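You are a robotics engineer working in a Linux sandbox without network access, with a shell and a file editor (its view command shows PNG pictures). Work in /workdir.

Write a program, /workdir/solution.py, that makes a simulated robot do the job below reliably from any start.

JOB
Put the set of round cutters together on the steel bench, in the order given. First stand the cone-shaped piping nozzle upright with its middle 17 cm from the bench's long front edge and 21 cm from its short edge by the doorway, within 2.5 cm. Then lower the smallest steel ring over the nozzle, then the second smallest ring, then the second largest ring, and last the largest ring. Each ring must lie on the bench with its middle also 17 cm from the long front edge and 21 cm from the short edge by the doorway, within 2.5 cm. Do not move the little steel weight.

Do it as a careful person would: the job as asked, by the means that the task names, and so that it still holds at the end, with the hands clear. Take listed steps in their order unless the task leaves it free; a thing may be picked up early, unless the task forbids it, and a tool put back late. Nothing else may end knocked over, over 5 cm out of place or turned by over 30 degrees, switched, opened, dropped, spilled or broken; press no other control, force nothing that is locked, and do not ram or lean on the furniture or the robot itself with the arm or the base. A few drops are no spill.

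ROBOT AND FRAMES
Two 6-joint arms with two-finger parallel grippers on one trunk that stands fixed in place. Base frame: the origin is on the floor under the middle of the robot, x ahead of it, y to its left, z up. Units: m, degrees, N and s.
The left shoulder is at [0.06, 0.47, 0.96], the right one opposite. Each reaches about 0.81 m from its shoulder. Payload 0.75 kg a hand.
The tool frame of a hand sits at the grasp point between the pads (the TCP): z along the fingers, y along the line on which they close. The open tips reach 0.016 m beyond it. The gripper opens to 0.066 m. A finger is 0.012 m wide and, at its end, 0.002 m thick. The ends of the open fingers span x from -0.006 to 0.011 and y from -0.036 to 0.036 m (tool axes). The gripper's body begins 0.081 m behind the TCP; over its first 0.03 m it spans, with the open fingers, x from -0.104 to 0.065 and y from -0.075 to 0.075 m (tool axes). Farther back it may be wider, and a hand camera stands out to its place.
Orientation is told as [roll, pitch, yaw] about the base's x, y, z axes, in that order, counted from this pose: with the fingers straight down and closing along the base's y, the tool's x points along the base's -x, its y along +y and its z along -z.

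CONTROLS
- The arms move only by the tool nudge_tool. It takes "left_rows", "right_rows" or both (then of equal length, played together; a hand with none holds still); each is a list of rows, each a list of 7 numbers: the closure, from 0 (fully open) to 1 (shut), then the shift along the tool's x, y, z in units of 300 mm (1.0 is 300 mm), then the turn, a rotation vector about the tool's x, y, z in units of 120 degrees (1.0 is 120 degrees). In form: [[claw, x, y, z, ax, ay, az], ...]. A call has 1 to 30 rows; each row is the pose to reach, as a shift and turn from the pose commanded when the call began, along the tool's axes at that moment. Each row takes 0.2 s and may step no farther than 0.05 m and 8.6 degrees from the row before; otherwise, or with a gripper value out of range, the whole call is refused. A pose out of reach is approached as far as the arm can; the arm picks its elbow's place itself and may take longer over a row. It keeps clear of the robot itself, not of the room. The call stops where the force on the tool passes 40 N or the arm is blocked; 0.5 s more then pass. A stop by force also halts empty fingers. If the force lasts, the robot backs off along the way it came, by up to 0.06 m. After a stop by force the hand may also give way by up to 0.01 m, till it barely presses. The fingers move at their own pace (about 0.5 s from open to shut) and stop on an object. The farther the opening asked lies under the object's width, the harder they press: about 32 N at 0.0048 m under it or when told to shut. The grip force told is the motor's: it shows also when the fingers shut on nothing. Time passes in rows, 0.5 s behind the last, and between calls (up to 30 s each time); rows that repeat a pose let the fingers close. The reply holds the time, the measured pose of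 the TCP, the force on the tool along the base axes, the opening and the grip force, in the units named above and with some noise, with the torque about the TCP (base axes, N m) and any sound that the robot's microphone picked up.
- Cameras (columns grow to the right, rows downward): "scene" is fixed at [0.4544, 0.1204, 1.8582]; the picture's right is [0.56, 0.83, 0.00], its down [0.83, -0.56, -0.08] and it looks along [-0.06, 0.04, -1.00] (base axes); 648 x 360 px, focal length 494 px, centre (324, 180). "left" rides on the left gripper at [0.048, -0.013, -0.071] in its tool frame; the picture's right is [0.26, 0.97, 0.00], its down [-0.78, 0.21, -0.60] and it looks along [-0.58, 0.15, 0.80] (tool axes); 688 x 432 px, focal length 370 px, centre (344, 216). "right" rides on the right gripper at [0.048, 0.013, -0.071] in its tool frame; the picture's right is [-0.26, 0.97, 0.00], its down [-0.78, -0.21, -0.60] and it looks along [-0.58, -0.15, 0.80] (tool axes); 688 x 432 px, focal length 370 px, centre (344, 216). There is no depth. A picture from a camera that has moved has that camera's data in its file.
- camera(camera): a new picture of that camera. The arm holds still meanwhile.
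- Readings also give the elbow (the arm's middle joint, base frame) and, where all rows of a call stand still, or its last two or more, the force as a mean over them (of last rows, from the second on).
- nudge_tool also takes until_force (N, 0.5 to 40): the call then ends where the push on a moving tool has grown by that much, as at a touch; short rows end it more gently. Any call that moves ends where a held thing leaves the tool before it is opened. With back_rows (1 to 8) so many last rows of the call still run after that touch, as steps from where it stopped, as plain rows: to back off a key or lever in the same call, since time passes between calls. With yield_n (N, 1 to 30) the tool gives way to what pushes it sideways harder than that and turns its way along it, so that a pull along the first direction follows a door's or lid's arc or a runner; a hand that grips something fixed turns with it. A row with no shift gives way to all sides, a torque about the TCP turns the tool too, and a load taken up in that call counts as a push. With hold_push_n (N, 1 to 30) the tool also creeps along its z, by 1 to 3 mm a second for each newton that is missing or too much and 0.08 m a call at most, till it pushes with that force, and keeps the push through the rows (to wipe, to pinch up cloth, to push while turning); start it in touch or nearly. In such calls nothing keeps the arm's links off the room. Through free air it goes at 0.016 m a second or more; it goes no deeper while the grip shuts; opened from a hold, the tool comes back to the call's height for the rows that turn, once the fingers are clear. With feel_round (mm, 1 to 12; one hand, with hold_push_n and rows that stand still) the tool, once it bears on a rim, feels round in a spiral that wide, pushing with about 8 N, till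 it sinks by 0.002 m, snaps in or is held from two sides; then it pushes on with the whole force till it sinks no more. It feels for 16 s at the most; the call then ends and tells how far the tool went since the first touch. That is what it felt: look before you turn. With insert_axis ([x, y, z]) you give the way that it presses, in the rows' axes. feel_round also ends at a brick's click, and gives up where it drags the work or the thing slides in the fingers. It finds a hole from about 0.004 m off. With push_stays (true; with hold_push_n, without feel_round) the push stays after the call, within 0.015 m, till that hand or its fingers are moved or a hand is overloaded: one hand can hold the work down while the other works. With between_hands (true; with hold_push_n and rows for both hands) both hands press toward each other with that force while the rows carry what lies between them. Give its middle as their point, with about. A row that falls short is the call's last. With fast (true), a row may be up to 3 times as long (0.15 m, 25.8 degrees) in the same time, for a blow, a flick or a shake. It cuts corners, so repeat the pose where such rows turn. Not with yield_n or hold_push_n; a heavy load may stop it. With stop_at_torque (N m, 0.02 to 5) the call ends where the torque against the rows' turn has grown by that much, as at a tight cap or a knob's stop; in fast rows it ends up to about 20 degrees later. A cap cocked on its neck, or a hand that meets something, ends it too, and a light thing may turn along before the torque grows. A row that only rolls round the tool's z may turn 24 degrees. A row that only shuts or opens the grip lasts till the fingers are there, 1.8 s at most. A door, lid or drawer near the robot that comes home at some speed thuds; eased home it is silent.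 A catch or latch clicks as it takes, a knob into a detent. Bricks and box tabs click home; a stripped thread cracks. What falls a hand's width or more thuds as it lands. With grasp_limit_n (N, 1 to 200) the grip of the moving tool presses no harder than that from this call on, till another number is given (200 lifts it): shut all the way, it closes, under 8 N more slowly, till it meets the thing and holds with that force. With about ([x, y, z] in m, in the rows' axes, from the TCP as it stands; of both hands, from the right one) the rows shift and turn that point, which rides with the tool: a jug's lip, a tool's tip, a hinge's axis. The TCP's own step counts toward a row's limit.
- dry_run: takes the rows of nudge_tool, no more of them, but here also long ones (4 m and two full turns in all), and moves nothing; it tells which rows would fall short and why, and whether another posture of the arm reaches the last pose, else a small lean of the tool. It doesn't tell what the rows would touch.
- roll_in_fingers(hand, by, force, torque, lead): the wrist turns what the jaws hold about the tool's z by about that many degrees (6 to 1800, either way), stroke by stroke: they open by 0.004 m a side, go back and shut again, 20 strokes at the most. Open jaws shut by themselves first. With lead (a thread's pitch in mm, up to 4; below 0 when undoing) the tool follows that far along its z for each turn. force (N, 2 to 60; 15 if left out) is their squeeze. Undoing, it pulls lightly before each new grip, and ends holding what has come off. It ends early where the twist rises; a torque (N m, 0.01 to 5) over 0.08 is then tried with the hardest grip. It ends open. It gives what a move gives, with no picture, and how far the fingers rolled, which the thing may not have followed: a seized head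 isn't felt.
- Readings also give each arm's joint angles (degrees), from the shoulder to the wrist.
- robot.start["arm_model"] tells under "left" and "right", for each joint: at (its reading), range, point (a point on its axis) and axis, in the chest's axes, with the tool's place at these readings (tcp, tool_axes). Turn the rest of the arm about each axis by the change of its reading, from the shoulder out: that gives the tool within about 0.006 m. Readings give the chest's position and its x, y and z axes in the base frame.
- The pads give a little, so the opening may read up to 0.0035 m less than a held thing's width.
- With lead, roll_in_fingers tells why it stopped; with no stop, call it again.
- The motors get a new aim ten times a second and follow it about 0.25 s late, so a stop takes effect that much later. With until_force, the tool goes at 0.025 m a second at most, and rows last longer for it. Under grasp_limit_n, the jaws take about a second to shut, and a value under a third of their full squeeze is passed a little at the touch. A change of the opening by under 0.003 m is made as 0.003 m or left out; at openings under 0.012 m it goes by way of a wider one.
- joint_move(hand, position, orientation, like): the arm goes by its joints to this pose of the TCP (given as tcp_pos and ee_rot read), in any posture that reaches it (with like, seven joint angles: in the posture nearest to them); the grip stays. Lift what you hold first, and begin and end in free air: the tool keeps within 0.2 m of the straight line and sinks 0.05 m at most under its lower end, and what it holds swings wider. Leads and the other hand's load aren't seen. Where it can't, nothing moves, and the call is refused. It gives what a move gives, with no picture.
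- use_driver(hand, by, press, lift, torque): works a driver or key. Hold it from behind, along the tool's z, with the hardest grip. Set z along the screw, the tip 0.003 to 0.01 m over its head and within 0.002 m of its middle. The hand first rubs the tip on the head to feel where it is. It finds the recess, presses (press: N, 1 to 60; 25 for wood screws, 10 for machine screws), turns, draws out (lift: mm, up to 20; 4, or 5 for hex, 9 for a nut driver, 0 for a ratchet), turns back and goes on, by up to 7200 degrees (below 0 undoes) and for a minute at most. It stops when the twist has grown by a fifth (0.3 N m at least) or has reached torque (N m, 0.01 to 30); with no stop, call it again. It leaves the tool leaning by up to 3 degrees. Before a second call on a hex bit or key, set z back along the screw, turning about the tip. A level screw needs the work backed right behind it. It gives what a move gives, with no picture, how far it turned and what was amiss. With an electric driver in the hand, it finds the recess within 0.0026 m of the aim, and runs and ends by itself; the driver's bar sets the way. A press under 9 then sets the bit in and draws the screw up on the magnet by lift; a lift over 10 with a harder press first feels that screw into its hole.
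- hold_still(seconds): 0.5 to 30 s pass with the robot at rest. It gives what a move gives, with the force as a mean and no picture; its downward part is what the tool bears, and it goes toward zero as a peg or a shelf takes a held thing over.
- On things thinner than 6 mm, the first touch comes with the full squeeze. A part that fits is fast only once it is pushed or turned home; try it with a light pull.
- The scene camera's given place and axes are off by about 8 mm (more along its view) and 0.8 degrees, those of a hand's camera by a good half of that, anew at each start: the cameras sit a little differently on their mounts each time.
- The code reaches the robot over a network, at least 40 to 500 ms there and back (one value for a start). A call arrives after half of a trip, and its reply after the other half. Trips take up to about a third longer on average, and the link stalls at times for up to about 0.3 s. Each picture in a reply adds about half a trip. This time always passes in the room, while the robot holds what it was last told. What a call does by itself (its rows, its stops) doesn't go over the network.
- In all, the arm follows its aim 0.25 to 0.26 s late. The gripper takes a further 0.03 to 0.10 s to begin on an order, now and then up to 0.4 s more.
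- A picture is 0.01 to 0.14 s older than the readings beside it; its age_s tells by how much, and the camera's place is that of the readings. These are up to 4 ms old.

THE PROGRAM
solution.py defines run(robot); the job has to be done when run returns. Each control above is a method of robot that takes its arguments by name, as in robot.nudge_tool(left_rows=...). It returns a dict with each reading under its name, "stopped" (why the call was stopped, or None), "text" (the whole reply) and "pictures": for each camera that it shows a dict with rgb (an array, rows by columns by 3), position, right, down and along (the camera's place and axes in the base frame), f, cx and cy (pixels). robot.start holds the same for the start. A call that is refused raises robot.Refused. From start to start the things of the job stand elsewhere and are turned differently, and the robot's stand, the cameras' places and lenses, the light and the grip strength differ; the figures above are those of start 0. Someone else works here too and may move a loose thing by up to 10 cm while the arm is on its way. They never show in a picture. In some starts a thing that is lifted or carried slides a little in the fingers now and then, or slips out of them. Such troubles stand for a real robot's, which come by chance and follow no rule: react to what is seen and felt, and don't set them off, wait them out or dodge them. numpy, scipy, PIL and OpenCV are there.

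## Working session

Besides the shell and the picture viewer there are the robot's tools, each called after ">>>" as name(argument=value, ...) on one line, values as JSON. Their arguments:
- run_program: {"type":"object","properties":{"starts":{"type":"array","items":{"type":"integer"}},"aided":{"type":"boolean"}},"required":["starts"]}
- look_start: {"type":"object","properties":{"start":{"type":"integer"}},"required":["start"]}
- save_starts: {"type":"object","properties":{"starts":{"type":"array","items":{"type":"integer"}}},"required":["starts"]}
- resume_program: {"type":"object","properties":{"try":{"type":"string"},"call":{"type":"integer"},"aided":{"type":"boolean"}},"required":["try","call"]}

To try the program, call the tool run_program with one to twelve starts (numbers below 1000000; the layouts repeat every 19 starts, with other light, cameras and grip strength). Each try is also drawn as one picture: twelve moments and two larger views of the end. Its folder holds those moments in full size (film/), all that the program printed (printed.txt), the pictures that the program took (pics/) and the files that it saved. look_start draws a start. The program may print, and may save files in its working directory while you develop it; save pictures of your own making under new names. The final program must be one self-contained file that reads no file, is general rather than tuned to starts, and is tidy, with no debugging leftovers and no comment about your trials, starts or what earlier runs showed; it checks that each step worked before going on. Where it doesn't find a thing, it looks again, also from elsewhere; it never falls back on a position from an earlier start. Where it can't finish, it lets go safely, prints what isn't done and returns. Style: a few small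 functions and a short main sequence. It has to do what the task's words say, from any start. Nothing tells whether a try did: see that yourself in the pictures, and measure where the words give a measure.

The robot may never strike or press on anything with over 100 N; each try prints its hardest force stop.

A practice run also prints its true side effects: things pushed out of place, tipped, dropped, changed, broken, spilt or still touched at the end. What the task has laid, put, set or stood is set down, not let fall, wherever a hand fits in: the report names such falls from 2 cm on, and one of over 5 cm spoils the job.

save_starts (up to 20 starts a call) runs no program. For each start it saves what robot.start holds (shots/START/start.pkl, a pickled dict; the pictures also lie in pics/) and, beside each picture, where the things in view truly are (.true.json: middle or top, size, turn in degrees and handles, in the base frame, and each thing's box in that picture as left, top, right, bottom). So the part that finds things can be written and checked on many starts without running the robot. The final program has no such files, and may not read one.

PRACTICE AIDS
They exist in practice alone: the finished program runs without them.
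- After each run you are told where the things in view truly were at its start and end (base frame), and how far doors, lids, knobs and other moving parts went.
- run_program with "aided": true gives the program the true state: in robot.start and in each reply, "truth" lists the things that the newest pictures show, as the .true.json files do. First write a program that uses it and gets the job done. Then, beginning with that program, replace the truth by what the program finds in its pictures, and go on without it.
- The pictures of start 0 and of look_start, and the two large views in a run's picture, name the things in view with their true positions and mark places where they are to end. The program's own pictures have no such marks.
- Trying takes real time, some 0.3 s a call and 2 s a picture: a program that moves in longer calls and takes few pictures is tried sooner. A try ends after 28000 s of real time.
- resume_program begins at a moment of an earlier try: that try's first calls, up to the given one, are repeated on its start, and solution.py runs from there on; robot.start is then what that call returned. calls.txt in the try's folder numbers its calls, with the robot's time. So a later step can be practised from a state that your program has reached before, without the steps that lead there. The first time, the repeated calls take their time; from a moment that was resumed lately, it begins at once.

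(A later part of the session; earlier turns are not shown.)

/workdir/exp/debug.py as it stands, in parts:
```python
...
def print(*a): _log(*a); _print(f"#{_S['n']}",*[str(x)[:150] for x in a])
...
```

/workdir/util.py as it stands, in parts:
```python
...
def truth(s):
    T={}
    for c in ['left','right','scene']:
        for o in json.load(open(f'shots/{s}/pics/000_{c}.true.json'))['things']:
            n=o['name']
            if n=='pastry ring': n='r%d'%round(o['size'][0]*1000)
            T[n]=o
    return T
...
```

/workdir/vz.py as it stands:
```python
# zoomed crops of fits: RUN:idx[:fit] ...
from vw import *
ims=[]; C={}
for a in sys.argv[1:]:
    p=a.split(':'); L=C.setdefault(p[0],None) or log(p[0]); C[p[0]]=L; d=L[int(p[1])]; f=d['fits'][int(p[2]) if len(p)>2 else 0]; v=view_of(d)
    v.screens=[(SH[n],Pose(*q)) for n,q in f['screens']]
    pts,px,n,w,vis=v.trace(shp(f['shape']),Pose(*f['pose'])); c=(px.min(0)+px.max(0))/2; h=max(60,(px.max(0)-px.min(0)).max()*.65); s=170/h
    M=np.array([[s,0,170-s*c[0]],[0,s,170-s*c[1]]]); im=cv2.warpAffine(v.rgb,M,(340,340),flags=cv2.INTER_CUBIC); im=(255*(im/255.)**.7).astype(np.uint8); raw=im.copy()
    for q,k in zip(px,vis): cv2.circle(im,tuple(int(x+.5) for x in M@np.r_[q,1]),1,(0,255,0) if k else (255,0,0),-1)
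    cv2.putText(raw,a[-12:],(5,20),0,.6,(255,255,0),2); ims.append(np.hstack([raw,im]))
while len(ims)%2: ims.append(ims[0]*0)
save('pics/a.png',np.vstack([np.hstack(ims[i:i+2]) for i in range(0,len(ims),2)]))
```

```bash
cd /workdir && python vz.py 016_start0:4 016_start0:7:1 016_start0:28 016_start0:39 016_start0:5 016_start0:0; sed -n '/PLAN 44/,$p' runs/016_start11/log.txt | grep -v "^ #\|joint_move\|^    \[" | cut -c1-110 | head -150
```

```text
PLAN 44 mm  l -35 s2.2
   pic5 44 mm ring sup 0.71 share 1.00 d [ 2.2 -4.3 -4.6] [-0.2  1.2  0. ] lean 1 inspect
   pic6 nozzle sup 0.47 share 1.00 d [-3.5  0.9  0.7] [-0.7 -1.  -2.3] lean 1 read_nest
   pic7 44 mm ring sup 0.69 share 1.00 d [-2.4 -0.2  1.1] [1.2 0.  0. ] lean 1 take
   pic8 44 mm ring sup 0.53 share 0.82 d [ 2.  -0.6  3.4] [ 2.3  0.2 -0. ] lean 2 check
   pic9 44 mm ring sup 0.55 share 0.84 d [  0.3   0.5 -12.5] [ 0.4 -0.2  0. ] lean 1 check
   pic9 44 mm ring sup 0.56 share 0.87 d [  0.4   0.3 -13.5] [ 0.5 -1.7 -0. ] lean 2 check
   pic9 Group sup 0.64 share 0.30 d [-20.9 -18.4   3.8] [ 0.7 -0.1  0. ] lean 1 lower_over
      foot [19.9 20.3 36.2] lean 1.8
   pic10 44 mm ring sup 0.60 share 0.87 d [ 0.3 -0.1  1.1] [-0.3 -0.2 -0. ] lean 0 check
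   pic10 Group sup 0.12 share 1.00 d [-6.5 -3.6  1.4] [ 0.9 -0.8 -0. ] lean 2 lower_over
      foot [ 6.7  3.4 34.2] lean 1.4
Trouble: the nest is not seen through the 44 mm ring
SURVEY goal [553.5 104.1] nest off [ 22.5 -14.1] {'74': [400, 4], '54': [446, 110], '64': [502, 24], '44': [65
SURVEY goal [553.5 104.1] nest off [0. 0.] {'54': [446, 110], '74': [400, 4], '64': [502, 24], '44': [652, 192
PLAN nozzle l +25 s6.3
   pic11 nozzle sup 0.63 share 1.00 d [-0.4 -0.5  6.3] [-1.5 -1.  12.1] lean 2 inspect
   pic11 weight sup 0.46 share 1.00 d [-10.7  -7.7   5.9] [ 2.6 -0.4 -0. ] lean 3 is_weight
   pic11 nozzle sup 0.63 share 1.00 d [-0.1  0.3  0.3] [-0.3  0.  -0. ] lean 2 is_weight
   pic12 nozzle sup 0.61 share 1.00 d [1.5 0.2 1.3] [-0.7 -0.  -0.9] lean 1 take
   pic13 nozzle sup 0.65 share 0.84 d [ 2.2 -1.1 -1.6] [1.3 1.8 2.1] lean 2 check
SURVEY goal [553.5 104.1] nest off [-1.5 -2.1] {'54': [446, 110], '74': [400, 4], '64': [502, 24], '44': [652,
PLAN 44 mm  l -35 s2.1
   pic14 44 mm ring sup 0.72 share 1.00 d [ 1.9 -0.2 -1.3] [ 2.9  3.  -0. ] lean 4 inspect
   pic15 nozzle sup 0.48 share 1.00 d [-4.7 -1.1  0.5] [-2.7  0.3  1.5] lean 3 read_nest
   pic16 44 mm ring sup 0.70 share 1.00 d [-1.5  2.6 -1.2] [1.5 1.1 0. ] lean 2 take
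   pic17 44 mm ring sup 0.60 share 0.81 d [ 2.7  1.6 -0.3] [ 0.4 -2.5 -0. ] lean 3 check
   pic18 44 mm ring sup 0.67 share 0.83 d [-0.1  0.1 -0.1] [-0.1 -0.1 -0. ] lean 0 check
   pic18 Group sup 0.44 share 1.00 d [ 1.1 -1.6  1.1] [-0.3 -2.7  0. ] lean 3 lower_over
      foot [-0.9  2.4 51.3] lean 2.6
   pic19 44 mm ring sup 0.63 share 0.82 d [ 0.7 -0.7  0.2] [-1.4 -0.9 -0.1] lean 4 check
   pic19 Group sup 0.47 share 1.00 d [-1.1  0.3 -2.5] [-0.3  1.2 -0. ] lean 2 lower_over
      foot [ 1.3 -0.  20. ] lean 1.9
SURVEY goal [553.5 104.1] nest off [-3.5 -6.1] {'54': [446, 110], '74': [400, 4], '64': [502, 24]} [[792, -134
PLAN 54 mm  l -30 s1.4
   pic20 54 mm ring sup 0.78 share 1.00 d [6.3 0.4 1.2] [ 0.8 -3.3  0. ] lean 3 inspect
   pic21 44 mm ring sup 0.81 share 1.00 d [ 1.3  1.8 -0.1] [ 0.5  0.7 -0. ] lean 1 read_nest
   pic21 nozzle sup 0.32 share 1.00 d [-1.8  0.  -0.1] [ 0.  -0.   3.1] lean 1 read_nest
   pic22 44 mm ring sup 0.71 share 1.00 d [ 0.9 -0.5  0.2] [-0.3  1.9  0. ] lean 2 read_nest
   pic22 nozzle sup 0.37 share 0.90 d [ 8.4 -5.5  0.1] [ 0.7  0.1 20.7] lean 2 read_nest
   pic23 54 mm ring sup 0.69 share 1.00 d [ 1.8  0.2 -0.1] [-0.4 -0.1 -0. ] lean 0 take
   pic24 54 mm ring sup 0.56 share 0.84 d [ 1.2 -0.1  0. ] [0.  0.2 0. ] lean 0 check
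   pic25 54 mm ring sup 0.67 share 0.84 d [-0.4 -0.5 -0.5] [ 0.1  0.2 -0. ] lean 0 check
   pic25 Group sup 0.73 share 1.00 d [ 0.9  1.1 -0.6] [-0.3 -1.4  0. ] lean 1 lower_over
      foot [-1.3 -0.3 53.7] lean 1.7
   pic26 54 mm ring sup 0.76 share 0.88 d [-0.8 -0.5 -2.1] [-3.2  0.8 -0.1] lean 3 check
   pic26 Group sup 0.75 share 1.00 d [-1.1 -0.7 -6.2] [-1.4 -0.4 -0. ] lean 2 lower_over
      foot [ 0.4  0.6 39.7] lean 2.2
   pic27 54 mm ring sup 0.71 share 0.88 d [ 0.  -0.1  0.1] [ 0.5 -0.1  0. ] lean 2 check
   pic27 Group sup 0.76 share 1.00 d [-0.2  0.2 -0.6] [-0.2 -0.4  0. ] lean 3 lower_over
      foot [ 0.7 -0.6 38.9] lean 0.6
   pic28 54 mm ring sup 0.72 share 0.88 d [ 0.1  0.4 -0.1] [0.6 0.  0. ] lean 2 check
   pic28 Group sup 0.79 share 1.00 d [ 0.3 -0.   0.2] [0.4 0.1 0. ] lean 3 lower_over
      foot [ 0.3  0.4 37.2] lean 0.3
   pic29 54 mm ring sup 0.70 share 0.86 d [ 0.2 -0.   0.6] [ 0.3 -0.7  0. ] lean 3 check
   pic29 Group sup 0.81 share 1.00 d [-0.  -0.1  0.3] [-0.1 -0.1 -0. ] lean 3 lower_over
      foot [-0.   0.4 37. ] lean 0.7
   pic30 54 mm ring sup 0.68 share 0.88 d [-0.7 -0.   0.7] [0.9 0.2 0. ] lean 2 check
   pic30 Group sup 0.82 share 1.00 d [-0.2  0.1 -0. ] [ 0.  -0.1  0. ] lean 3 lower_over
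      foot [-0.3 -0.1 36.4] lean 1.0
   pic31 54 mm ring sup 0.73 share 0.88 d [ 0.9 -0.5 -2.9] [-0.8  0.2 -0. ] lean 3 check
   pic31 Group sup 0.82 share 1.00 d [ 0.2 -0.3 -0.3] [-0.1  0.3 -0. ] lean 3 lower_over
      foot [-0.6  0.3 32.1] lean 0.4
   pic32 54 mm ring sup 0.70 share 0.89 d [-0.2  0.2 -0.2] [ 0.4 -0.6  0. ] lean 3 check
   pic32 Group sup 0.82 share 1.00 d [-0.4  0.3  1. ] [1.5 0.5 0. ] lean 2 lower_over
      foot [-0.8  0.7 15.6] lean 1.3
SURVEY goal [553.5 104.1] nest off [-3.5 -8.1] {'74': [400, 4], '64': [502, 24]} [[792, -134], [686, 312], [79
PLAN 64 mm  l -35 s2.8
   pic33 64 mm ring sup 0.71 share 1.00 d [-0.9  2.8  1.5] [-0.4  3.   0. ] lean 3 inspect
   pic34 54 mm ring sup 0.87 share 1.00 d [ 4.3 -4.3 -9.6] [-3.7 -4.3 -0. ] lean 6 read_nest
   pic34 44 mm ring sup 0.60 share 0.88 d [-2.2  2.9  0.1] [0. 0. 0.] lean 6 read_nest
   pic34 nozzle sup 0.40 share 1.00 d [2.2 0.8 0. ] [-0.9  0.8 12. ] lean 6 read_nest
   pic35 54 mm ring sup 0.86 share 0.90 d [-4.5  9.1 -4.9] [ 4.7 -5.3 -0. ] lean 7 read_nest
   pic35 44 mm ring sup 0.73 share 1.00 d [-0.2  2.   0.5] [0. 0. 0.] lean 7 read_nest
   pic35 nozzle sup 0.33 share 1.00 d [2.  1.3 0. ] [-1.1 -0.9 11.3] lean 7 read_nest
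   pic36 64 mm ring sup 0.73 share 0.71 d [-3.1  3.7 -7.9] [ 2.9  1.9 -0. ] lean 3 take
   pic37 64 mm ring sup 0.72 share 0.49 d [-4.7  0.5  3.9] [-3.   2.4 -0. ] lean 4 check
   pic38 64 mm ring sup 0.79 share 0.48 d [-0.6  0.9  1.2] [-0.6 -0.4  0. ] lean 1 check
   pic38 Group sup 0.65 share 0.15 d [-0.8 -1.3 -0.2] [ 0.6 -0.4  0. ] lean 1 lower_over
      foot [-0.3  1.4 55.5] lean 1.4
   pic39 64 mm ring sup 0.72 share 0.49 d [ 0.3 -0.2 -0.2] [-0.1  0.2  0. ] lean 0 check
   pic39 Group sup 0.75 share 0.32 d [ 5.  -5.5  1.6] [2.2 2.9 0.1] lean 4 lower_over
      foot [-4.9  5.4 36.6] lean 3.6
   pic40 64 mm ring sup 0.83 share 0.47 d [-0.2 -0.1  0.4] [-0. -0.  0.] lean 4 check
   pic40 Group sup 0.67 share 0.37 d [ 2.4 -6.1 -0.4] [-1.  -2.3 -0.1] lean 2 lower_over
      foot [-2.8  6.1 38.4] lean 2.6
   pic41 64 mm ring sup 0.78 share 0.48 d [ 0.2 -0.9 -0.7] [-0.9  0.6  0. ] lean 1 check
   pic41 Group sup 0.80 share 0.15 d [-3.4  5.8 -4.3] [-1.1  1.1  0. ] lean 2 lower_over
      foot [ 3.1 -7.3 41.6] lean 0.7
   pic42 64 mm ring sup 0.85 share 0.50 d [ 0.2 -0.9 -0.1] [-0.1 -0.1  0. ] lean 1 check
   pic42 Group sup 0.73 share 0.18 d [ 0.2  0.  -2.2] [0.4 1.7 0. ] lean 3 lower_over
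      foot [ 0.6 -1.5 43.4] lean 2.3
   pic43 64 mm ring sup 0.81 share 0.48 d [-0.3  0.7  1.8] [-1.3  0.3  0.1] lean 3 check
   pic43 Group sup 0.73 share 0.20 d [-0.1 -1.1 -2.7] [0.3 2.2 0. ] lean 5 lower_over
      foot [ 0.4  0.4 47.4] lean 3.2
Trouble: something is in the way of the left hand
SURVEY goal [553.5 104.1] nest off [-5.5 -6.1] {'74': [400, 4], '64': [500, 22]} [[792, -134], [686, 312], [79
PLAN 64 mm  l -35 s2.5
   pic44 64 mm ring sup 0.77 share 1.00 d [ 1.9 -0.4  8.1] [0.4 0.2 0. ] lean 0 inspect
   pic45 54 mm ring sup 0.84 share 1.00 d [ 4.2 -5.5 -0.2] [-3.4 -5.1  0. ] lean 6 read_nest
   pic45 44 mm ring sup 0.72 share 1.00 d [0.1 1.4 0.8] [0. 0. 0.] lean 6 read_nest
   pic45 nozzle sup 0.42 share 1.00 d [ 5.  -5.2  0. ] [-0.   0.   0.5] lean 6 read_nest
   pic46 64 mm ring sup 0.73 share 0.72 d [-3.2  2.9 -4.9] [ 3.8  3.9 -0. ] lean 5 take
   pic47 64 mm ring sup 0.68 share 0.48 d [-4.   1.   1.2] [ 0.5  2.  -0. ] lean 2 check
   pic48 64 mm ring sup 0.75 share 0.48 d [ 0.4 -0.5  0.1] [-0.2 -0.4  0. ] lean 1 check
   pic48 Group sup 0.53 share 0.36 d [15.2 -9.8 -1.5] [-1.  1.  0.] lean 1 lower_over
      foot [-14.7   8.8  57.3] lean 1.6
   pic49 64 mm ring sup 0.78 share 0.53 d [-0.7  1.6  1.4] [-2.2 -0.7  0.1] lean 3 check
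   pic49 Group sup 0.83 share 0.09 d [-9.1  4.4  1. ] [-1.1 -1.   0. ] lean 2 lower_over
      foot [ 7.4 -2.8 50.8] lean 1.4
Trouble: the nest is not seen through the 64 mm ring
SURVEY goal [553.5 104.1] nest off [-3.5 -8.1] {'74': [400, 4], '64': [500, 24]} [[792, -134], [686, 312], [82
PLAN 64 mm  l -35 s2.5
   pic50 64 mm ring sup 0.75 share 1.00 d [ 5.  -1.9  1.9] [0.3 0.2 0. ] lean 0 inspect
   pic51 54 mm ring sup 0.86 share 1.00 d [ 1.1 -2.   1.1] [-3.2 -3.8  0. ] lean 5 read_nest
   pic51 44 mm ring sup 0.68 share 1.00 d [0.2 1.  0.4] [ 0. -0.  0.] lean 5 read_nest
   pic51 nozzle sup 0.43 share 1.00 d [ 5.7 -4.6  0. ] [-0.1  0.1  1.5] lean 5 read_nest
   pic52 64 mm ring sup 0.74 share 0.72 d [-2.3  3.1 -2.9] [3.4 3.2 0. ] lean 5 take
   pic53 64 mm ring sup 0.70 share 0.52 d [-3.3  2.5  1.8] [1.4 1.7 0. ] lean 2 check
   pic54 64 mm ring sup 0.76 share 0.53 d [-0.2  0.1 -1.1] [-2.5 -1.5  0. ] lean 3 check
   pic54 Group sup 0.58 share 0.18 d [ 2.2 -2.7 -2.5] [-0.  -2.1 -0. ] lean 2 lower_over
      foot [-2.4  3.7 54.8] lean 3.0
   pic55 64 mm ring sup 0.76 share 0.49 d [0.  0.5 0.3] [-0.2 -0.3 -0. ] lean 2 check
   pic55 Group sup 0.57 share 0.39 d [ 4.8 -3.1  1.3] [-0.5 -0.2 -0. ] lean 2 lower_over
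      foot [-4.9  4.5 36. ] lean 0.6
   pic56 64 mm ring sup 0.78 share 0.50 d [-0.  -0.  -0.1] [0.4 0.2 0. ] lean 2 check
   pic56 Group sup 0.62 share 0.26 d [0.3 0.3 0.7] [-0. -1.  0.] lean 3 lower_over
      foot [-1.3 -0.3 35.7] lean 1.5
   pic57 64 mm ring sup 0.76 share 0.51 d [-0.  -2.4 -1.4] [ 0.4  1.4 -0. ] lean 3 check
   pic57 Group sup 0.70 share 0.16 d [1.4 0.1 3.1] [-0.1 -0.1 -0. ] lean 4 lower_over
      foot [ 1.4 -4.  27.5] lean 0.9
   pic58 64 mm ring sup 0.76 share 0.52 d [-0.2  0.9  0.9] [-0.6 -0.1 -0. ] lean 3 check
   pic58 Group sup 0.65 share 0.11 d [-1.4  1.  -2.9] [0.3 0.3 0. ] lean 3 lower_over
      foot [ 0.3  0.2 40.1] lean 0.8
   pic59 64 mm ring sup 0.77 share 0.50 d [ 0.1  0.2 -0.1] [ 0. -0.  0.] lean 3 check
   pic59 Group sup 0.67 share 0.19 d [-0.8 -1.2 -1.8] [1.6 2.9 0.1] lean 1 lower_over
      foot [ 0.2  2.2 38.1] lean 2.9
   pic60 64 mm ring sup 0.79 share 0.52 d [-0.2  0.7  2.7] [1.7 1.6 0. ] lean 3 check
   pic60 Group sup 0.63 share 0.24 d [-0.6 -0.4 -2.1] [0.  1.1 0. ] lean 1 lower_over
      foot [-0.   1.1 41.2] lean 1.8
   pic61 64 mm ring sup 0.78 share 0.52 d [-0.3  0.2  0. ] [-0.1 -0.   0. ] lean 1 check
   pic61 Group sup 0.69 share 0.21 d [ 0.6 -2.1 -3.3] [0.9 2.5 0. ] lean 4 lower_over
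      foot [-1.   1.9 41.2] lean 3.0
   pic62 64 mm ring sup 0.80 share 0.52 d [-0.1  0.1 -0.2] [ 0.4 -0.1 -0. ] lean 3 check
   pic62 Group sup 0.72 share 0.11 d [-0.9  0.5 -2.3] [ 0.6  0.8 -0. ] lean 5 lower_over
      foot [ 2.8 -0.4 41.7] lean 1.5
Trouble: the 64 mm ring does not go over the 54 mm ring
SURVEY goal [553.5 104.1] nest off [-5.5 -6.1] {'64': [498, 24], '74': [400, 4]} [[792, -134], [686, 312], [79
PLAN 64 mm  l -30 s2.5
   pic63 64 mm ring sup 0.75 share 1.00 d [ 4.1 -2.5  5.1] [2.9 2.5 0. ] lean 4 inspect
```

View /workdir/pics/a.png

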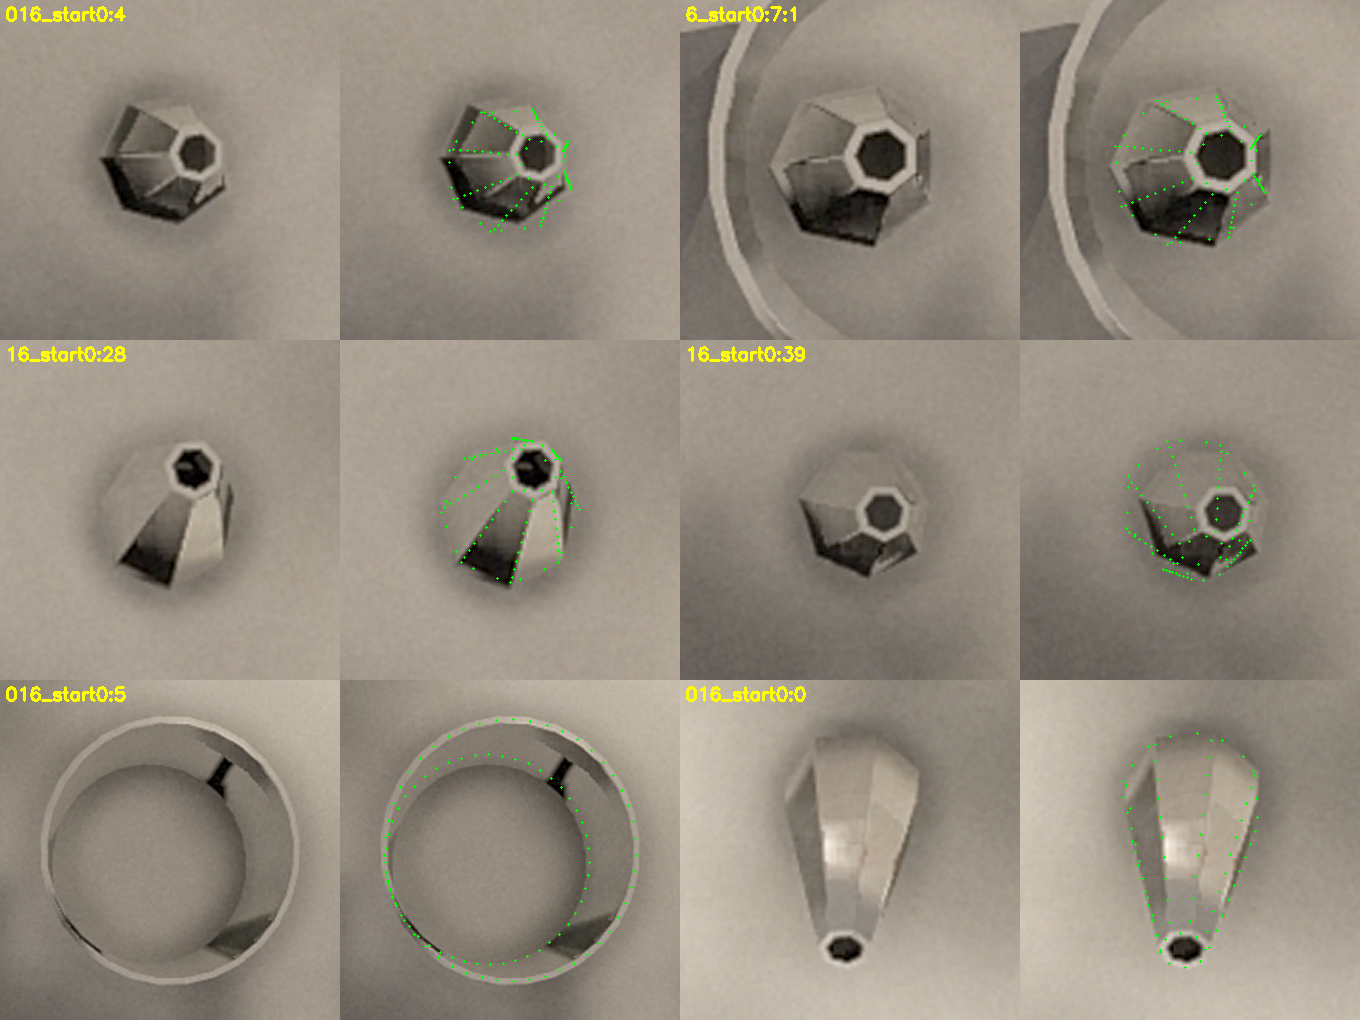

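```bash
cd /workdir && python vw.py 016_start11 38 39r 39 40 41 9; python -c "
from util import *
T=truth(0)
for k in ('star piping nozzle','r44','r54','r64','r74','test weight'): print(k,T[k]['size'])"
```

```text
star piping nozzle [0.024, 0.024, 0.042]
r44 [0.044, 0.042, 0.03]
r54 [0.054, 0.051, 0.03]
r64 [0.064, 0.061, 0.03]
r74 [0.074, 0.07, 0.03]
test weight [0.02, 0.02, 0.027]
```

View /workdir/pics/a.png

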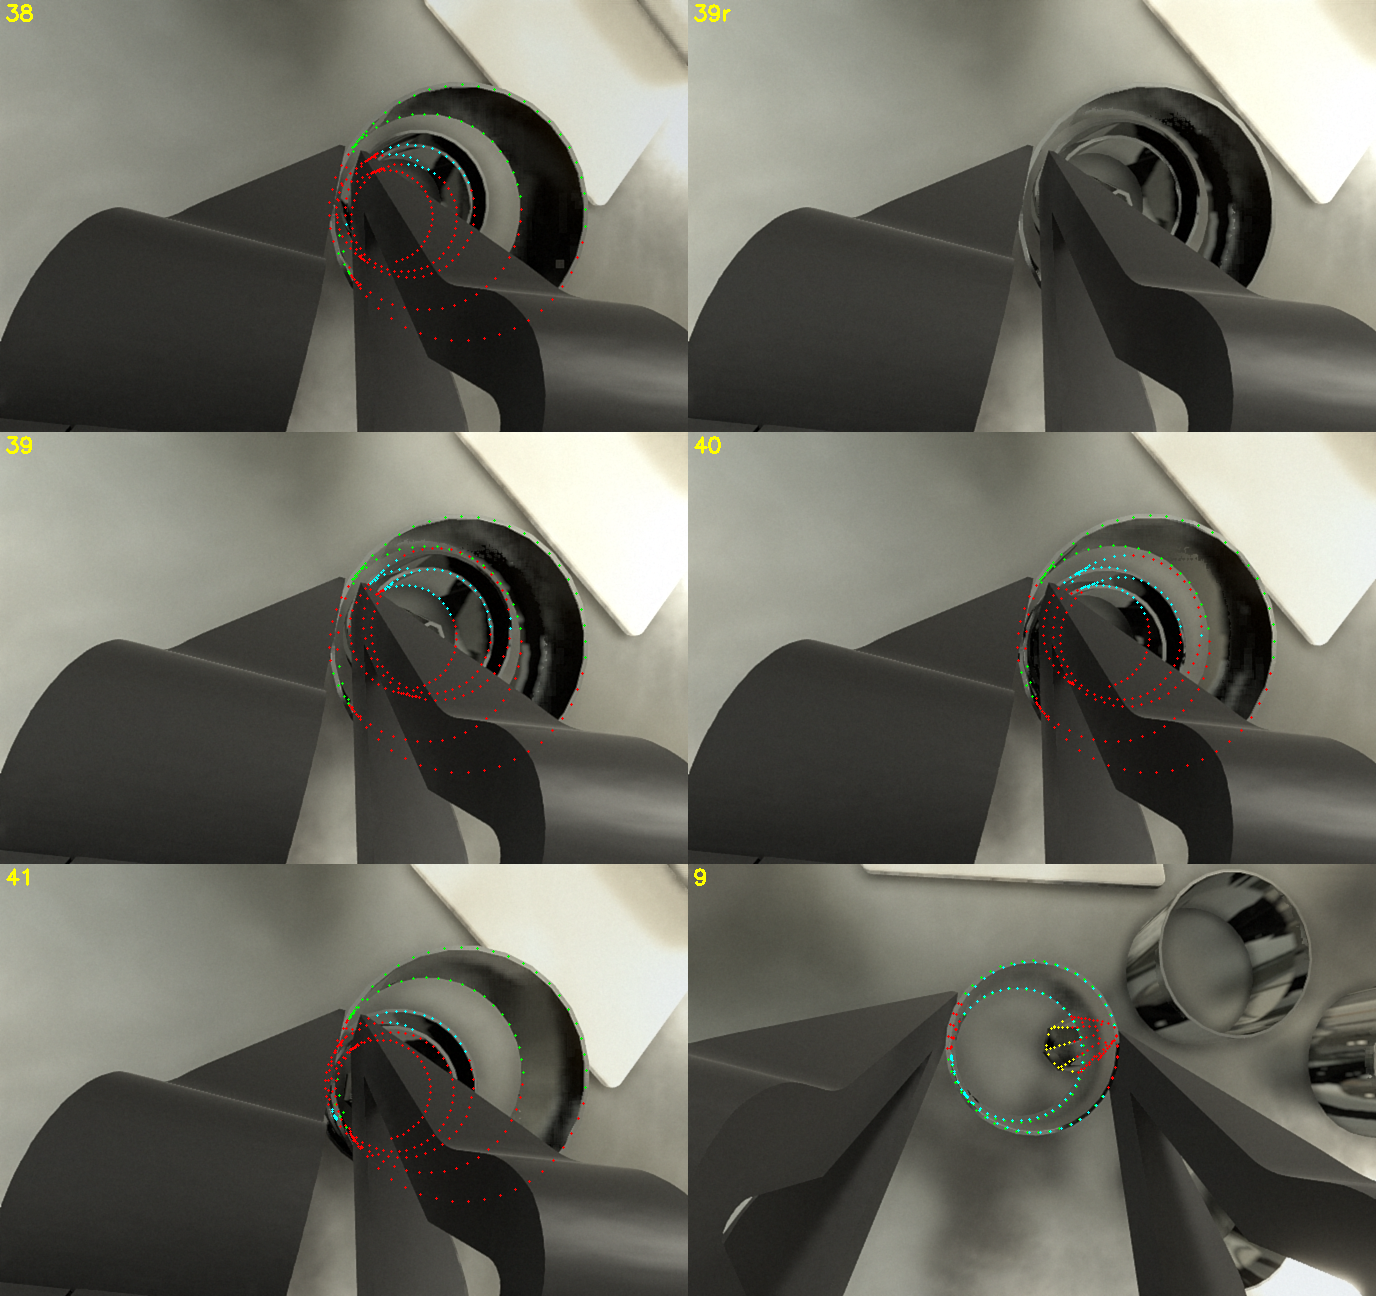

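```bash
cd /workdir && ls && cat mk.sh && wc -l src/*.py exp/debug.py && cat src/a_head.py src/b_vision.py
```

```text
__pycache__
exp
fing.py
fing2.py
fing3.py
kin.py
lib0.py
m1.py
m2.py
mk.sh
offs.py
old
park.py
pics
runs
shots
solution.py
src
start0
th.py
th2.py
tj.py
tl.py
tp.py
tprof.py
tr.py
truth.txt
ts.py
ts2.out
ts2.py
tv.py
tvis.py
util.py
vw.py
vz.py
#!/bin/sh
cd /workdir
if [ "$1" = final ]; then cat src/[a-g]_*.py > solution.py; else cat src/[a-g]_*.py exp/debug.py $1 > solution.py; fi
python -m py_compile solution.py && python -c "import runpy; runpy.run_path('solution.py')" && echo built
   97 src/a_head.py
  258 src/b_vision.py
  180 src/c_arm.py
  198 src/d_scene.py
  108 src/e_plan.py
  299 src/f_job.py
   68 exp/debug.py
 1208 total
"""Stand the piping nozzle at its place on the steel bench and nest the four rings over it."""
import itertools

import cv2
import numpy as np
from scipy import ndimage
from scipy.linalg import block_diag
from scipy.optimize import linear_sum_assignment
from scipy.spatial.transform import Rotation

BENCH_Z = 0.90
FROM_FRONT, FROM_SIDE = 0.17, 0.21
CELL = 0.002
LEVEL = 10  # degrees of lean up to which a thing seems to stand level
UP = np.array([0.0, 0.0, 1.0])
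TOOL_DOWN = np.diag([-1.0, 1.0, -1.0])


class Trouble(Exception):
    """A step did not go as it should."""


def turn(vector):
    return cv2.Rodrigues(np.array(vector, float))[0]


def turn_between(start, end):
    return Rotation.from_matrix(end @ start.T).as_rotvec()


def yawed(degrees):
    return turn((0, 0, np.radians(degrees)))


def pitched(degrees):
    return turn((0, np.radians(degrees), 0))


def lean(axes):
    """Degrees by which these axes are off upright."""
    return np.degrees(np.arctan2(np.hypot(*axes[:2, 2]), axes[2, 2]))


def righting(axes):
    """The least turn that stands these axes upright."""
    return np.cross(axes[:, 2], UP) / np.sinc(lean(axes) / 180)


def bearing(vector):
    return np.degrees(np.arctan2(vector[1], vector[0]))


def box(xs, ys, zs):
    """The corners of a box that is given in mm."""
    return np.array([[x, y, z] for x in xs for y in ys for z in zs]) / 1000


def unit(vectors):
    return vectors / (np.linalg.norm(vectors, axis=-1, keepdims=True) + 1e-12)


def apart(a, b):
    """Level distance between two places."""
    return float(np.linalg.norm(a[:2] - b[:2]))


def off_path(place, start, end):
    """Level distance of a place from the straight way between two others."""
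    way = (end - start)[:2]
    return apart(place, start + (end - start) * np.clip((place - start)[:2] @ way / (way @ way + 1e-9), 0, 1))


class Pose:
    """A place and three axes (the matrix's columns)."""

    def __init__(self, place, axes=None):
        self.place = np.array(place, float)
        self.axes = np.eye(3) if axes is None else axes

    def __matmul__(self, other):
        return Pose(self.carry(other.place), self.axes @ other.axes)

    def inverse(self):
        return Pose(-self.axes.T @ self.place, self.axes.T)

    def carry(self, points):
        return self.place + np.asarray(points) @ self.axes.T

    def local(self, points):
        return (points - self.place) @ self.axes

    def moved(self, shift, spin=(0, 0, 0)):
        return Pose(self.place + shift, turn(spin) @ self.axes)

    def gap_to(self, other):
        return np.r_[other.place - self.place, turn_between(self.axes, other.axes)]


# ---------------------------------------------------------------- shapes

class Shape:
    """A round thing, given as (radius, height) from its foot up, in mm, and the degrees it may lean by after a fall."""

    def __init__(self, name, profile, wall=0.0, facets=0, leanings=()):
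        self.name, self.wall, self.facets, self.leanings = name, wall / 1000, facets, leanings
        self.radii, self.levels = np.array(profile, float).T / 1000
        self.radius, self.height = self.radii.max(), self.levels[-1]

    def outside(self, points):
        """How far points lie outside the flank."""
        flank = np.interp(points[..., 2], self.levels, self.radii)
        return np.hypot(points[..., 0], points[..., 1]) - flank

    def skin(self, pose):
        """Points on the thing as it lies at a pose."""
        angles = np.linspace(0, 2 * np.pi, 24, endpoint=False)
        loop = np.c_[np.cos(angles), np.sin(angles), 0 * angles]
        return pose.carry(np.vstack([loop * np.interp(z, self.levels, self.radii) + UP * z
                                     for z in (0, 0.7 * self.height, self.height)]))

    def middle(self, pose):
        return pose.carry(UP * self.height / 2)

    def resting(self, place, leaning, heading):
        """The pose in which it touches the bench with its middle over a place, its top leaning toward a heading."""
        pose = Pose(np.zeros(3), yawed(heading) @ pitched(leaning) @ yawed(22.5))
        return pose.moved(place - np.r_[self.middle(pose)[:2], self.skin(pose)[:, 2].min()])

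    def hides(self, points, eye, own=False):
        """Which points the wall hides from the eye."""
        rays = eye - points
        first, last = np.sort(([[0], [self.height]] - points[:, 2]) / (rays[:, 2] + 1e-12), axis=0).clip(0, 1)
        nearest = np.clip(-(points * rays)[:, :2].sum(1) / (rays[:, :2] ** 2).sum(1), first, last)
        gaps = self.outside(points + np.array([first, nearest, last])[..., None] * rays)
        enters, passes = (-0.1 * self.radii[-1] - 0.001, 0) if own else (0.001, -0.0025)
        through = (gaps[2] < passes) & (own | (gaps[0] < passes))
        return (gaps.min(0) < enters) & ~through & (last - first > 0.007)

    def outline(self, eye):
        """Points on the edges seen from the eye, their directions and half widths."""
        sides = self.facets or 48
        angles = np.arange(sides) * 2 * np.pi / sides
        corners = np.c_[np.cos(angles), np.sin(angles), np.zeros(sides)]
        loops = [corners * r + UP * z for r, z in zip(self.radii, self.levels)]
        loops[-1] -= corners * self.wall / 2
        parts = []
        for loop in (loops[0], loops[-1]):
            count = max(1, round(np.linalg.norm(loop[1] - loop[0]) / 0.004))
            parts.append(segments(loop, np.roll(loop, -1, 0), count, self.wall / 2 * (loop is loops[-1])))
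        for low, high in zip(loops, loops[1:]):
            facing = (np.cross(np.roll(low, -1, 0) - low, high - low) * (eye - low)).sum(1) > 0
            before = np.roll(facing, 1)
            drawn = facing | before if self.facets else facing != before
            count = max(1, round(np.linalg.norm(high[0] - low[0]) / 0.004))
            parts.append(segments(low[drawn], high[drawn], count))
        edges = np.vstack(parts)
        return edges[~self.hides(edges[:, :3], eye, own=True)]


def segments(starts, ends, count, half_width=0.0):
    """Rows of (point, direction, half width) along straight edges."""
    shares = (np.arange(count) + 0.5) / count
    points = (starts[:, None] + shares[:, None] * (ends - starts)[:, None]).reshape(-1, 3)
    return np.c_[points, np.repeat(unit(ends - starts), count, 0), np.full(len(points), half_width)]


class Group:
    """Shapes that stand together, each at its pose in the group's axes."""

    def __init__(self, parts):
        self.parts = parts

    def outline(self, eye):
        rows = []
        for shape, at in self.parts:
            edges = shape.outline(at.local(eye))
            edges[:, :3], edges[:, 3:6] = at.carry(edges[:, :3]), edges[:, 3:6] @ at.axes.T
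            for other, there in self.parts:
                if other is not shape:
                    edges = edges[~other.hides(there.local(edges[:, :3]), there.local(eye))]
            rows.append(edges)
        return np.vstack(rows)


class Fingers:
    """The outline of both fingers in the tool's axes."""
    TIP, HEEL, PALM, BACK_TIP, BACK = np.array(
        [[8.7, 0, 16], [-0.9, 0, 16], [-13.7, 3.4, -20], [8.7, 2.7, 16], [16.25, 17.7, -20]]) / 1000
    SOLID = np.array([[8.7, 0, 16], [-0.9, 0, 16], [8.7, 2.7, 16], [-24, 7, -48], [-24, 27, -48],
                      [20, 7, -36], [20, 24, -36], [32, 7, -42], [32, 27, -42]]) / 1000
    BOXES = [box((-3, 10), (0, 6), (8, 16)), box((-7, 12), (0, 11), (-3, 8)), box((-14, 16), (0, 18), (-20, -3)),
             box((-24, 24), (3, 27), (-40, -20)), box((-24, 32), (7, 27), (-72, -40))]

    def __init__(self, opening):
        self.opening = opening

    def both(self, points):
        return [(points + [0, self.opening / 2, 0]) * [1, side, 1] for side in (1, -1)]

    def outline(self, eye):
        parts = []
        for tip, heel, palm, back_tip, back in self.both(
                np.array([self.TIP, self.HEEL, self.PALM, self.BACK_TIP, self.BACK])):
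            parts += [segments(tip[None], heel[None], 6),
                      segments(np.array([heel, back_tip]), np.array([palm, back]), 14)]
        return np.vstack(parts)


NOZZLE = Shape('nozzle', [(12, 0), (12, 5), (4, 42)], wall=1.0, facets=8, leanings=[102])
RINGS = [Shape(f'{size} mm ring', [(size / 2 - 0.2, 0), (size / 2 - 0.2, 30)], wall=1.2, leanings=[25, 90])
         for size in (44, 54, 64, 74)]
WEIGHT = Shape('weight', [(10, 0), (10, 17), (7, 27)])
BOWL = Shape('bowl', [(45, 0), (78, 38), (85, 76)], wall=2.0)
ORDER = [NOZZLE] + RINGS


# ---------------------------------------------------------------- seeing

class View:
    """A picture with its camera, its edges and what hides parts of it."""
    BINS = 12

    def __init__(self, picture, correction=Pose(np.zeros(3))):
        axes = np.array([picture[key] for key in ('right', 'down', 'along')], float).T
        self.camera = correction @ Pose(picture['position'], Rotation.from_matrix(axes).as_matrix())
        self.focal, self.centre = picture['f'], np.array([picture['cx'], picture['cy']]) - 0.5
        self.rgb = picture['rgb']
        grey = np.sqrt(picture['rgb'].astype(np.float32).mean(2) + 4)
        detail = cv2.GaussianBlur(grey, (0, 0), 0.7) - cv2.GaussianBlur(grey, (0, 0), 3)
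        slope = np.dstack([cv2.Sobel(detail, -1, 1, 0), cv2.Sobel(detail, -1, 0, 1)])
        self.slope = slope / (5 * np.percentile(np.linalg.norm(slope, axis=2), 30) + 0.1)
        self.clear = np.ones(grey.shape, np.uint8)
        self.screens, self.spread = [], {}

    def pixels(self, points):
        seen = self.camera.local(points)
        return self.centre + self.focal * seen[..., :2] / np.maximum(seen[..., 2:], 1e-3)

    def block(self, points, margin):
        """Leave out the part of the picture that a convex body covers."""
        hull = cv2.convexHull(np.clip(self.pixels(points), -5000, 5000).astype(np.int32))
        cv2.fillConvexPoly(self.clear, hull, 0)
        cv2.polylines(self.clear, [hull], True, 0, 2 * margin)

    def sample(self, image, pixels):
        return cv2.remap(image, pixels.astype(np.float32), None, cv2.INTER_LINEAR)

    def edges_near(self, reach):
        """Per edge direction, how strong an edge lies within so many pixels."""
        if reach not in self.spread:
            power = (self.slope ** 2).sum(2)
            maps = []
            for angle in np.arange(self.BINS) * np.pi / self.BINS:
                along = (self.slope @ np.float32([np.cos(angle), np.sin(angle)])) ** 2 / (power + 1e-6)
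                strength = cv2.GaussianBlur(along ** 4 * power / (power + 1), (0, 0), 1.0)
                disc = cv2.getStructuringElement(cv2.MORPH_ELLIPSE, (2 * reach + 1,) * 2)
                maps.append(np.where(self.clear, cv2.GaussianBlur(cv2.dilate(strength, disc), (0, 0), 0.3 + reach / 2), 0.3))
            self.spread[reach] = np.pad(np.float32(maps), ((0, 0), (1, 1), (1, 1)), constant_values=0.3)
        return self.spread[reach]

    def trace(self, shape, pose):
        """A shape's edges at a pose: points, pixels, normals, half widths, and which are in sight."""
        edges = shape.outline(pose.local(self.camera.place))
        points, ways = pose.carry(edges[:, :3]), edges[:, 3:6] @ pose.axes.T
        pixels = self.pixels(points)
        normals = unit(self.pixels(points + 1e-4 * ways) - pixels)[:, ::-1] * [1, -1]
        across = np.cross(ways, pose.axes[:, 2]) * edges[:, 6:]
        widths = np.abs(((self.pixels(points + across) - pixels) * normals).sum(1))
        widths = np.where(edges[:, 6] > 0, np.hypot(widths, 1.0), 0)
        visible = self.sample(self.clear, pixels[None])[0] > 0
        visible &= (np.abs(pixels - self.centre) < self.centre - 3).all(1)
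        for other, at in self.screens:
            visible &= ~other.hides(at.local(points), at.local(self.camera.place))
        return points, pixels, normals, widths, visible

    def nearest_edges(self, pixels, normals, widths, reach):
        """For each point, the offset along its normal to the best edge, and that edge's worth."""
        steps = np.arange(-reach, reach + 0.01, 0.25)
        strength = worth = 0
        for side in (-1, 1):
            spots = pixels[:, None] + (steps + side * widths[:, None])[..., None] * normals[:, None]
            slope = self.sample(self.slope, spots)
            along = (slope * normals[:, None]).sum(2) ** 2
            power = (slope ** 2).sum(2) + 1e-9
            strength = strength + (along / power) ** 2 * along ** 0.25
            worth = worth + (along / power) ** 2 * along / (along + 1) / 2
        best = (strength * (1 - 0.35 * (steps / reach) ** 2)).argmax(1)
        return steps[best], worth[np.arange(len(best)), best]


class Sighting:
    """Where a shape was found, the share of it in sight, and how well edges bear it out."""

    def __init__(self, pose, share=0.0, support=0.0, strain=0.0):
        self.pose, self.share, self.support = pose, share, support
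        self.score = (support - 0.3) * np.sqrt(share) - 0.004 * strain


def refine(view, shape, pose, guess, spread, reaches):
    """Pull a shape's outline onto the picture's edges, held to a guess within its spread."""
    firmness = np.linalg.inv(spread @ spread.T)
    for reach in reaches:
        points, pixels, normals, widths, visible = view.trace(shape, pose)
        if visible.sum() < 12:
            return Sighting(pose)
        offsets, worth = view.nearest_edges(pixels, normals, widths, reach)
        moves = [np.tile(axis, (len(points), 1)) for axis in np.eye(3)]
        moves += [np.cross(axis, points - pose.place) for axis in np.eye(3)]
        rates = np.array([((view.pixels(points + 1e-5 * move) - pixels) * normals).sum(1) / 1e-5 for move in moves]).T
        step = np.zeros(6)
        for _ in range(4):
            weights = visible * worth / (1 + ((offsets - rates @ step) / (0.3 * reach)) ** 2) / (0.5 + 0.2 * reach) ** 2
            step = np.linalg.solve(rates.T @ (rates * weights[:, None]) + firmness,
                                   rates.T @ (weights * offsets) + firmness @ pose.gap_to(guess))
        pose = pose.moved(step[:3], step[3:])
    support = (worth * np.exp(-(offsets - rates @ step) ** 2 / 2))[visible].mean()
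    return Sighting(pose, visible.mean(), support, pose.gap_to(guess) @ firmness @ pose.gap_to(guess))


def rough_scores(view, shape, guess, changes, reach):
    """How well edges fit the shape for each change (shift, turn) of the guess."""
    points, _, normals, _, visible = view.trace(shape, guess)
    for other, at in view.screens:
        keep = ~other.hides(at.local(points), at.local(view.camera.place))
        points, normals = points[keep], normals[keep]
    every = len(points) // 70 + 1
    arms, normals = points[::every] - guess.place, normals[::every]
    if not len(arms):
        return np.zeros(len(changes))
    bins = np.round(np.arctan2(normals[:, 1], normals[:, 0]) / np.pi * view.BINS).astype(int) % view.BINS
    maps = view.edges_near(reach)
    pixels = view.pixels(guess.place + changes[:, None, :3] + arms @ Rotation.from_rotvec(-changes[:, 3:]).as_matrix())
    columns, rows = np.clip(pixels + 1.5, 0, [maps.shape[2] - 1, maps.shape[1] - 1]).astype(int).transpose(2, 0, 1)
    return maps[bins, rows, columns].mean(1)


def find(view, shape, guess, doubt, tries=8):
    """The best sighting of a shape near a guess; doubt is in m level and upward, and in degrees of lean and spin."""
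    level, upward, leaning, spin = doubt
    spread = block_diag(np.diag([level, level, upward]), guess.axes * np.radians([leaning, leaning, spin]))
    scale = np.linalg.norm(guess.place - view.camera.place) / view.focal
    chance = np.random.default_rng(0)
    draws = 1.2 * chance.normal(size=(int(np.clip(8 * (level / scale) ** 2, 1500, 30000)), 6))
    for reach, keep in ((4, 150), (4, 60), (2, 40)):
        scores = rough_scores(view, shape, guess, draws @ spread.T, reach) - 0.002 * (draws ** 2).sum(1)
        best = draws[np.argsort(-scores)[:keep]]
        jitter = reach * np.array([scale, scale, 1.5 * scale, 0.007, 0.007, 0.05]) / np.linalg.norm(spread, axis=0)
        draws = np.vstack([best, np.repeat(best, 20, 0) + chance.normal(size=(20 * keep, 6)) * np.minimum(jitter, 0.5)])
    starts = [np.zeros(6)]
    for change in best @ spread.T:
        if len(starts) < tries and all(np.linalg.norm((change - other)[:3]) > 6 * scale for other in starts):
            starts.append(change)
    sightings = [refine(view, shape, guess.moved(start[:3], start[3:]), guess, spread, (6, 4, 3, 2, 2)) for start in starts]
    best = max(sightings, key=lambda sighting: sighting.score)
    return refine(view, shape, best.pose, guess, spread, (3, 2, 2, 1.5, 1.5))
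```

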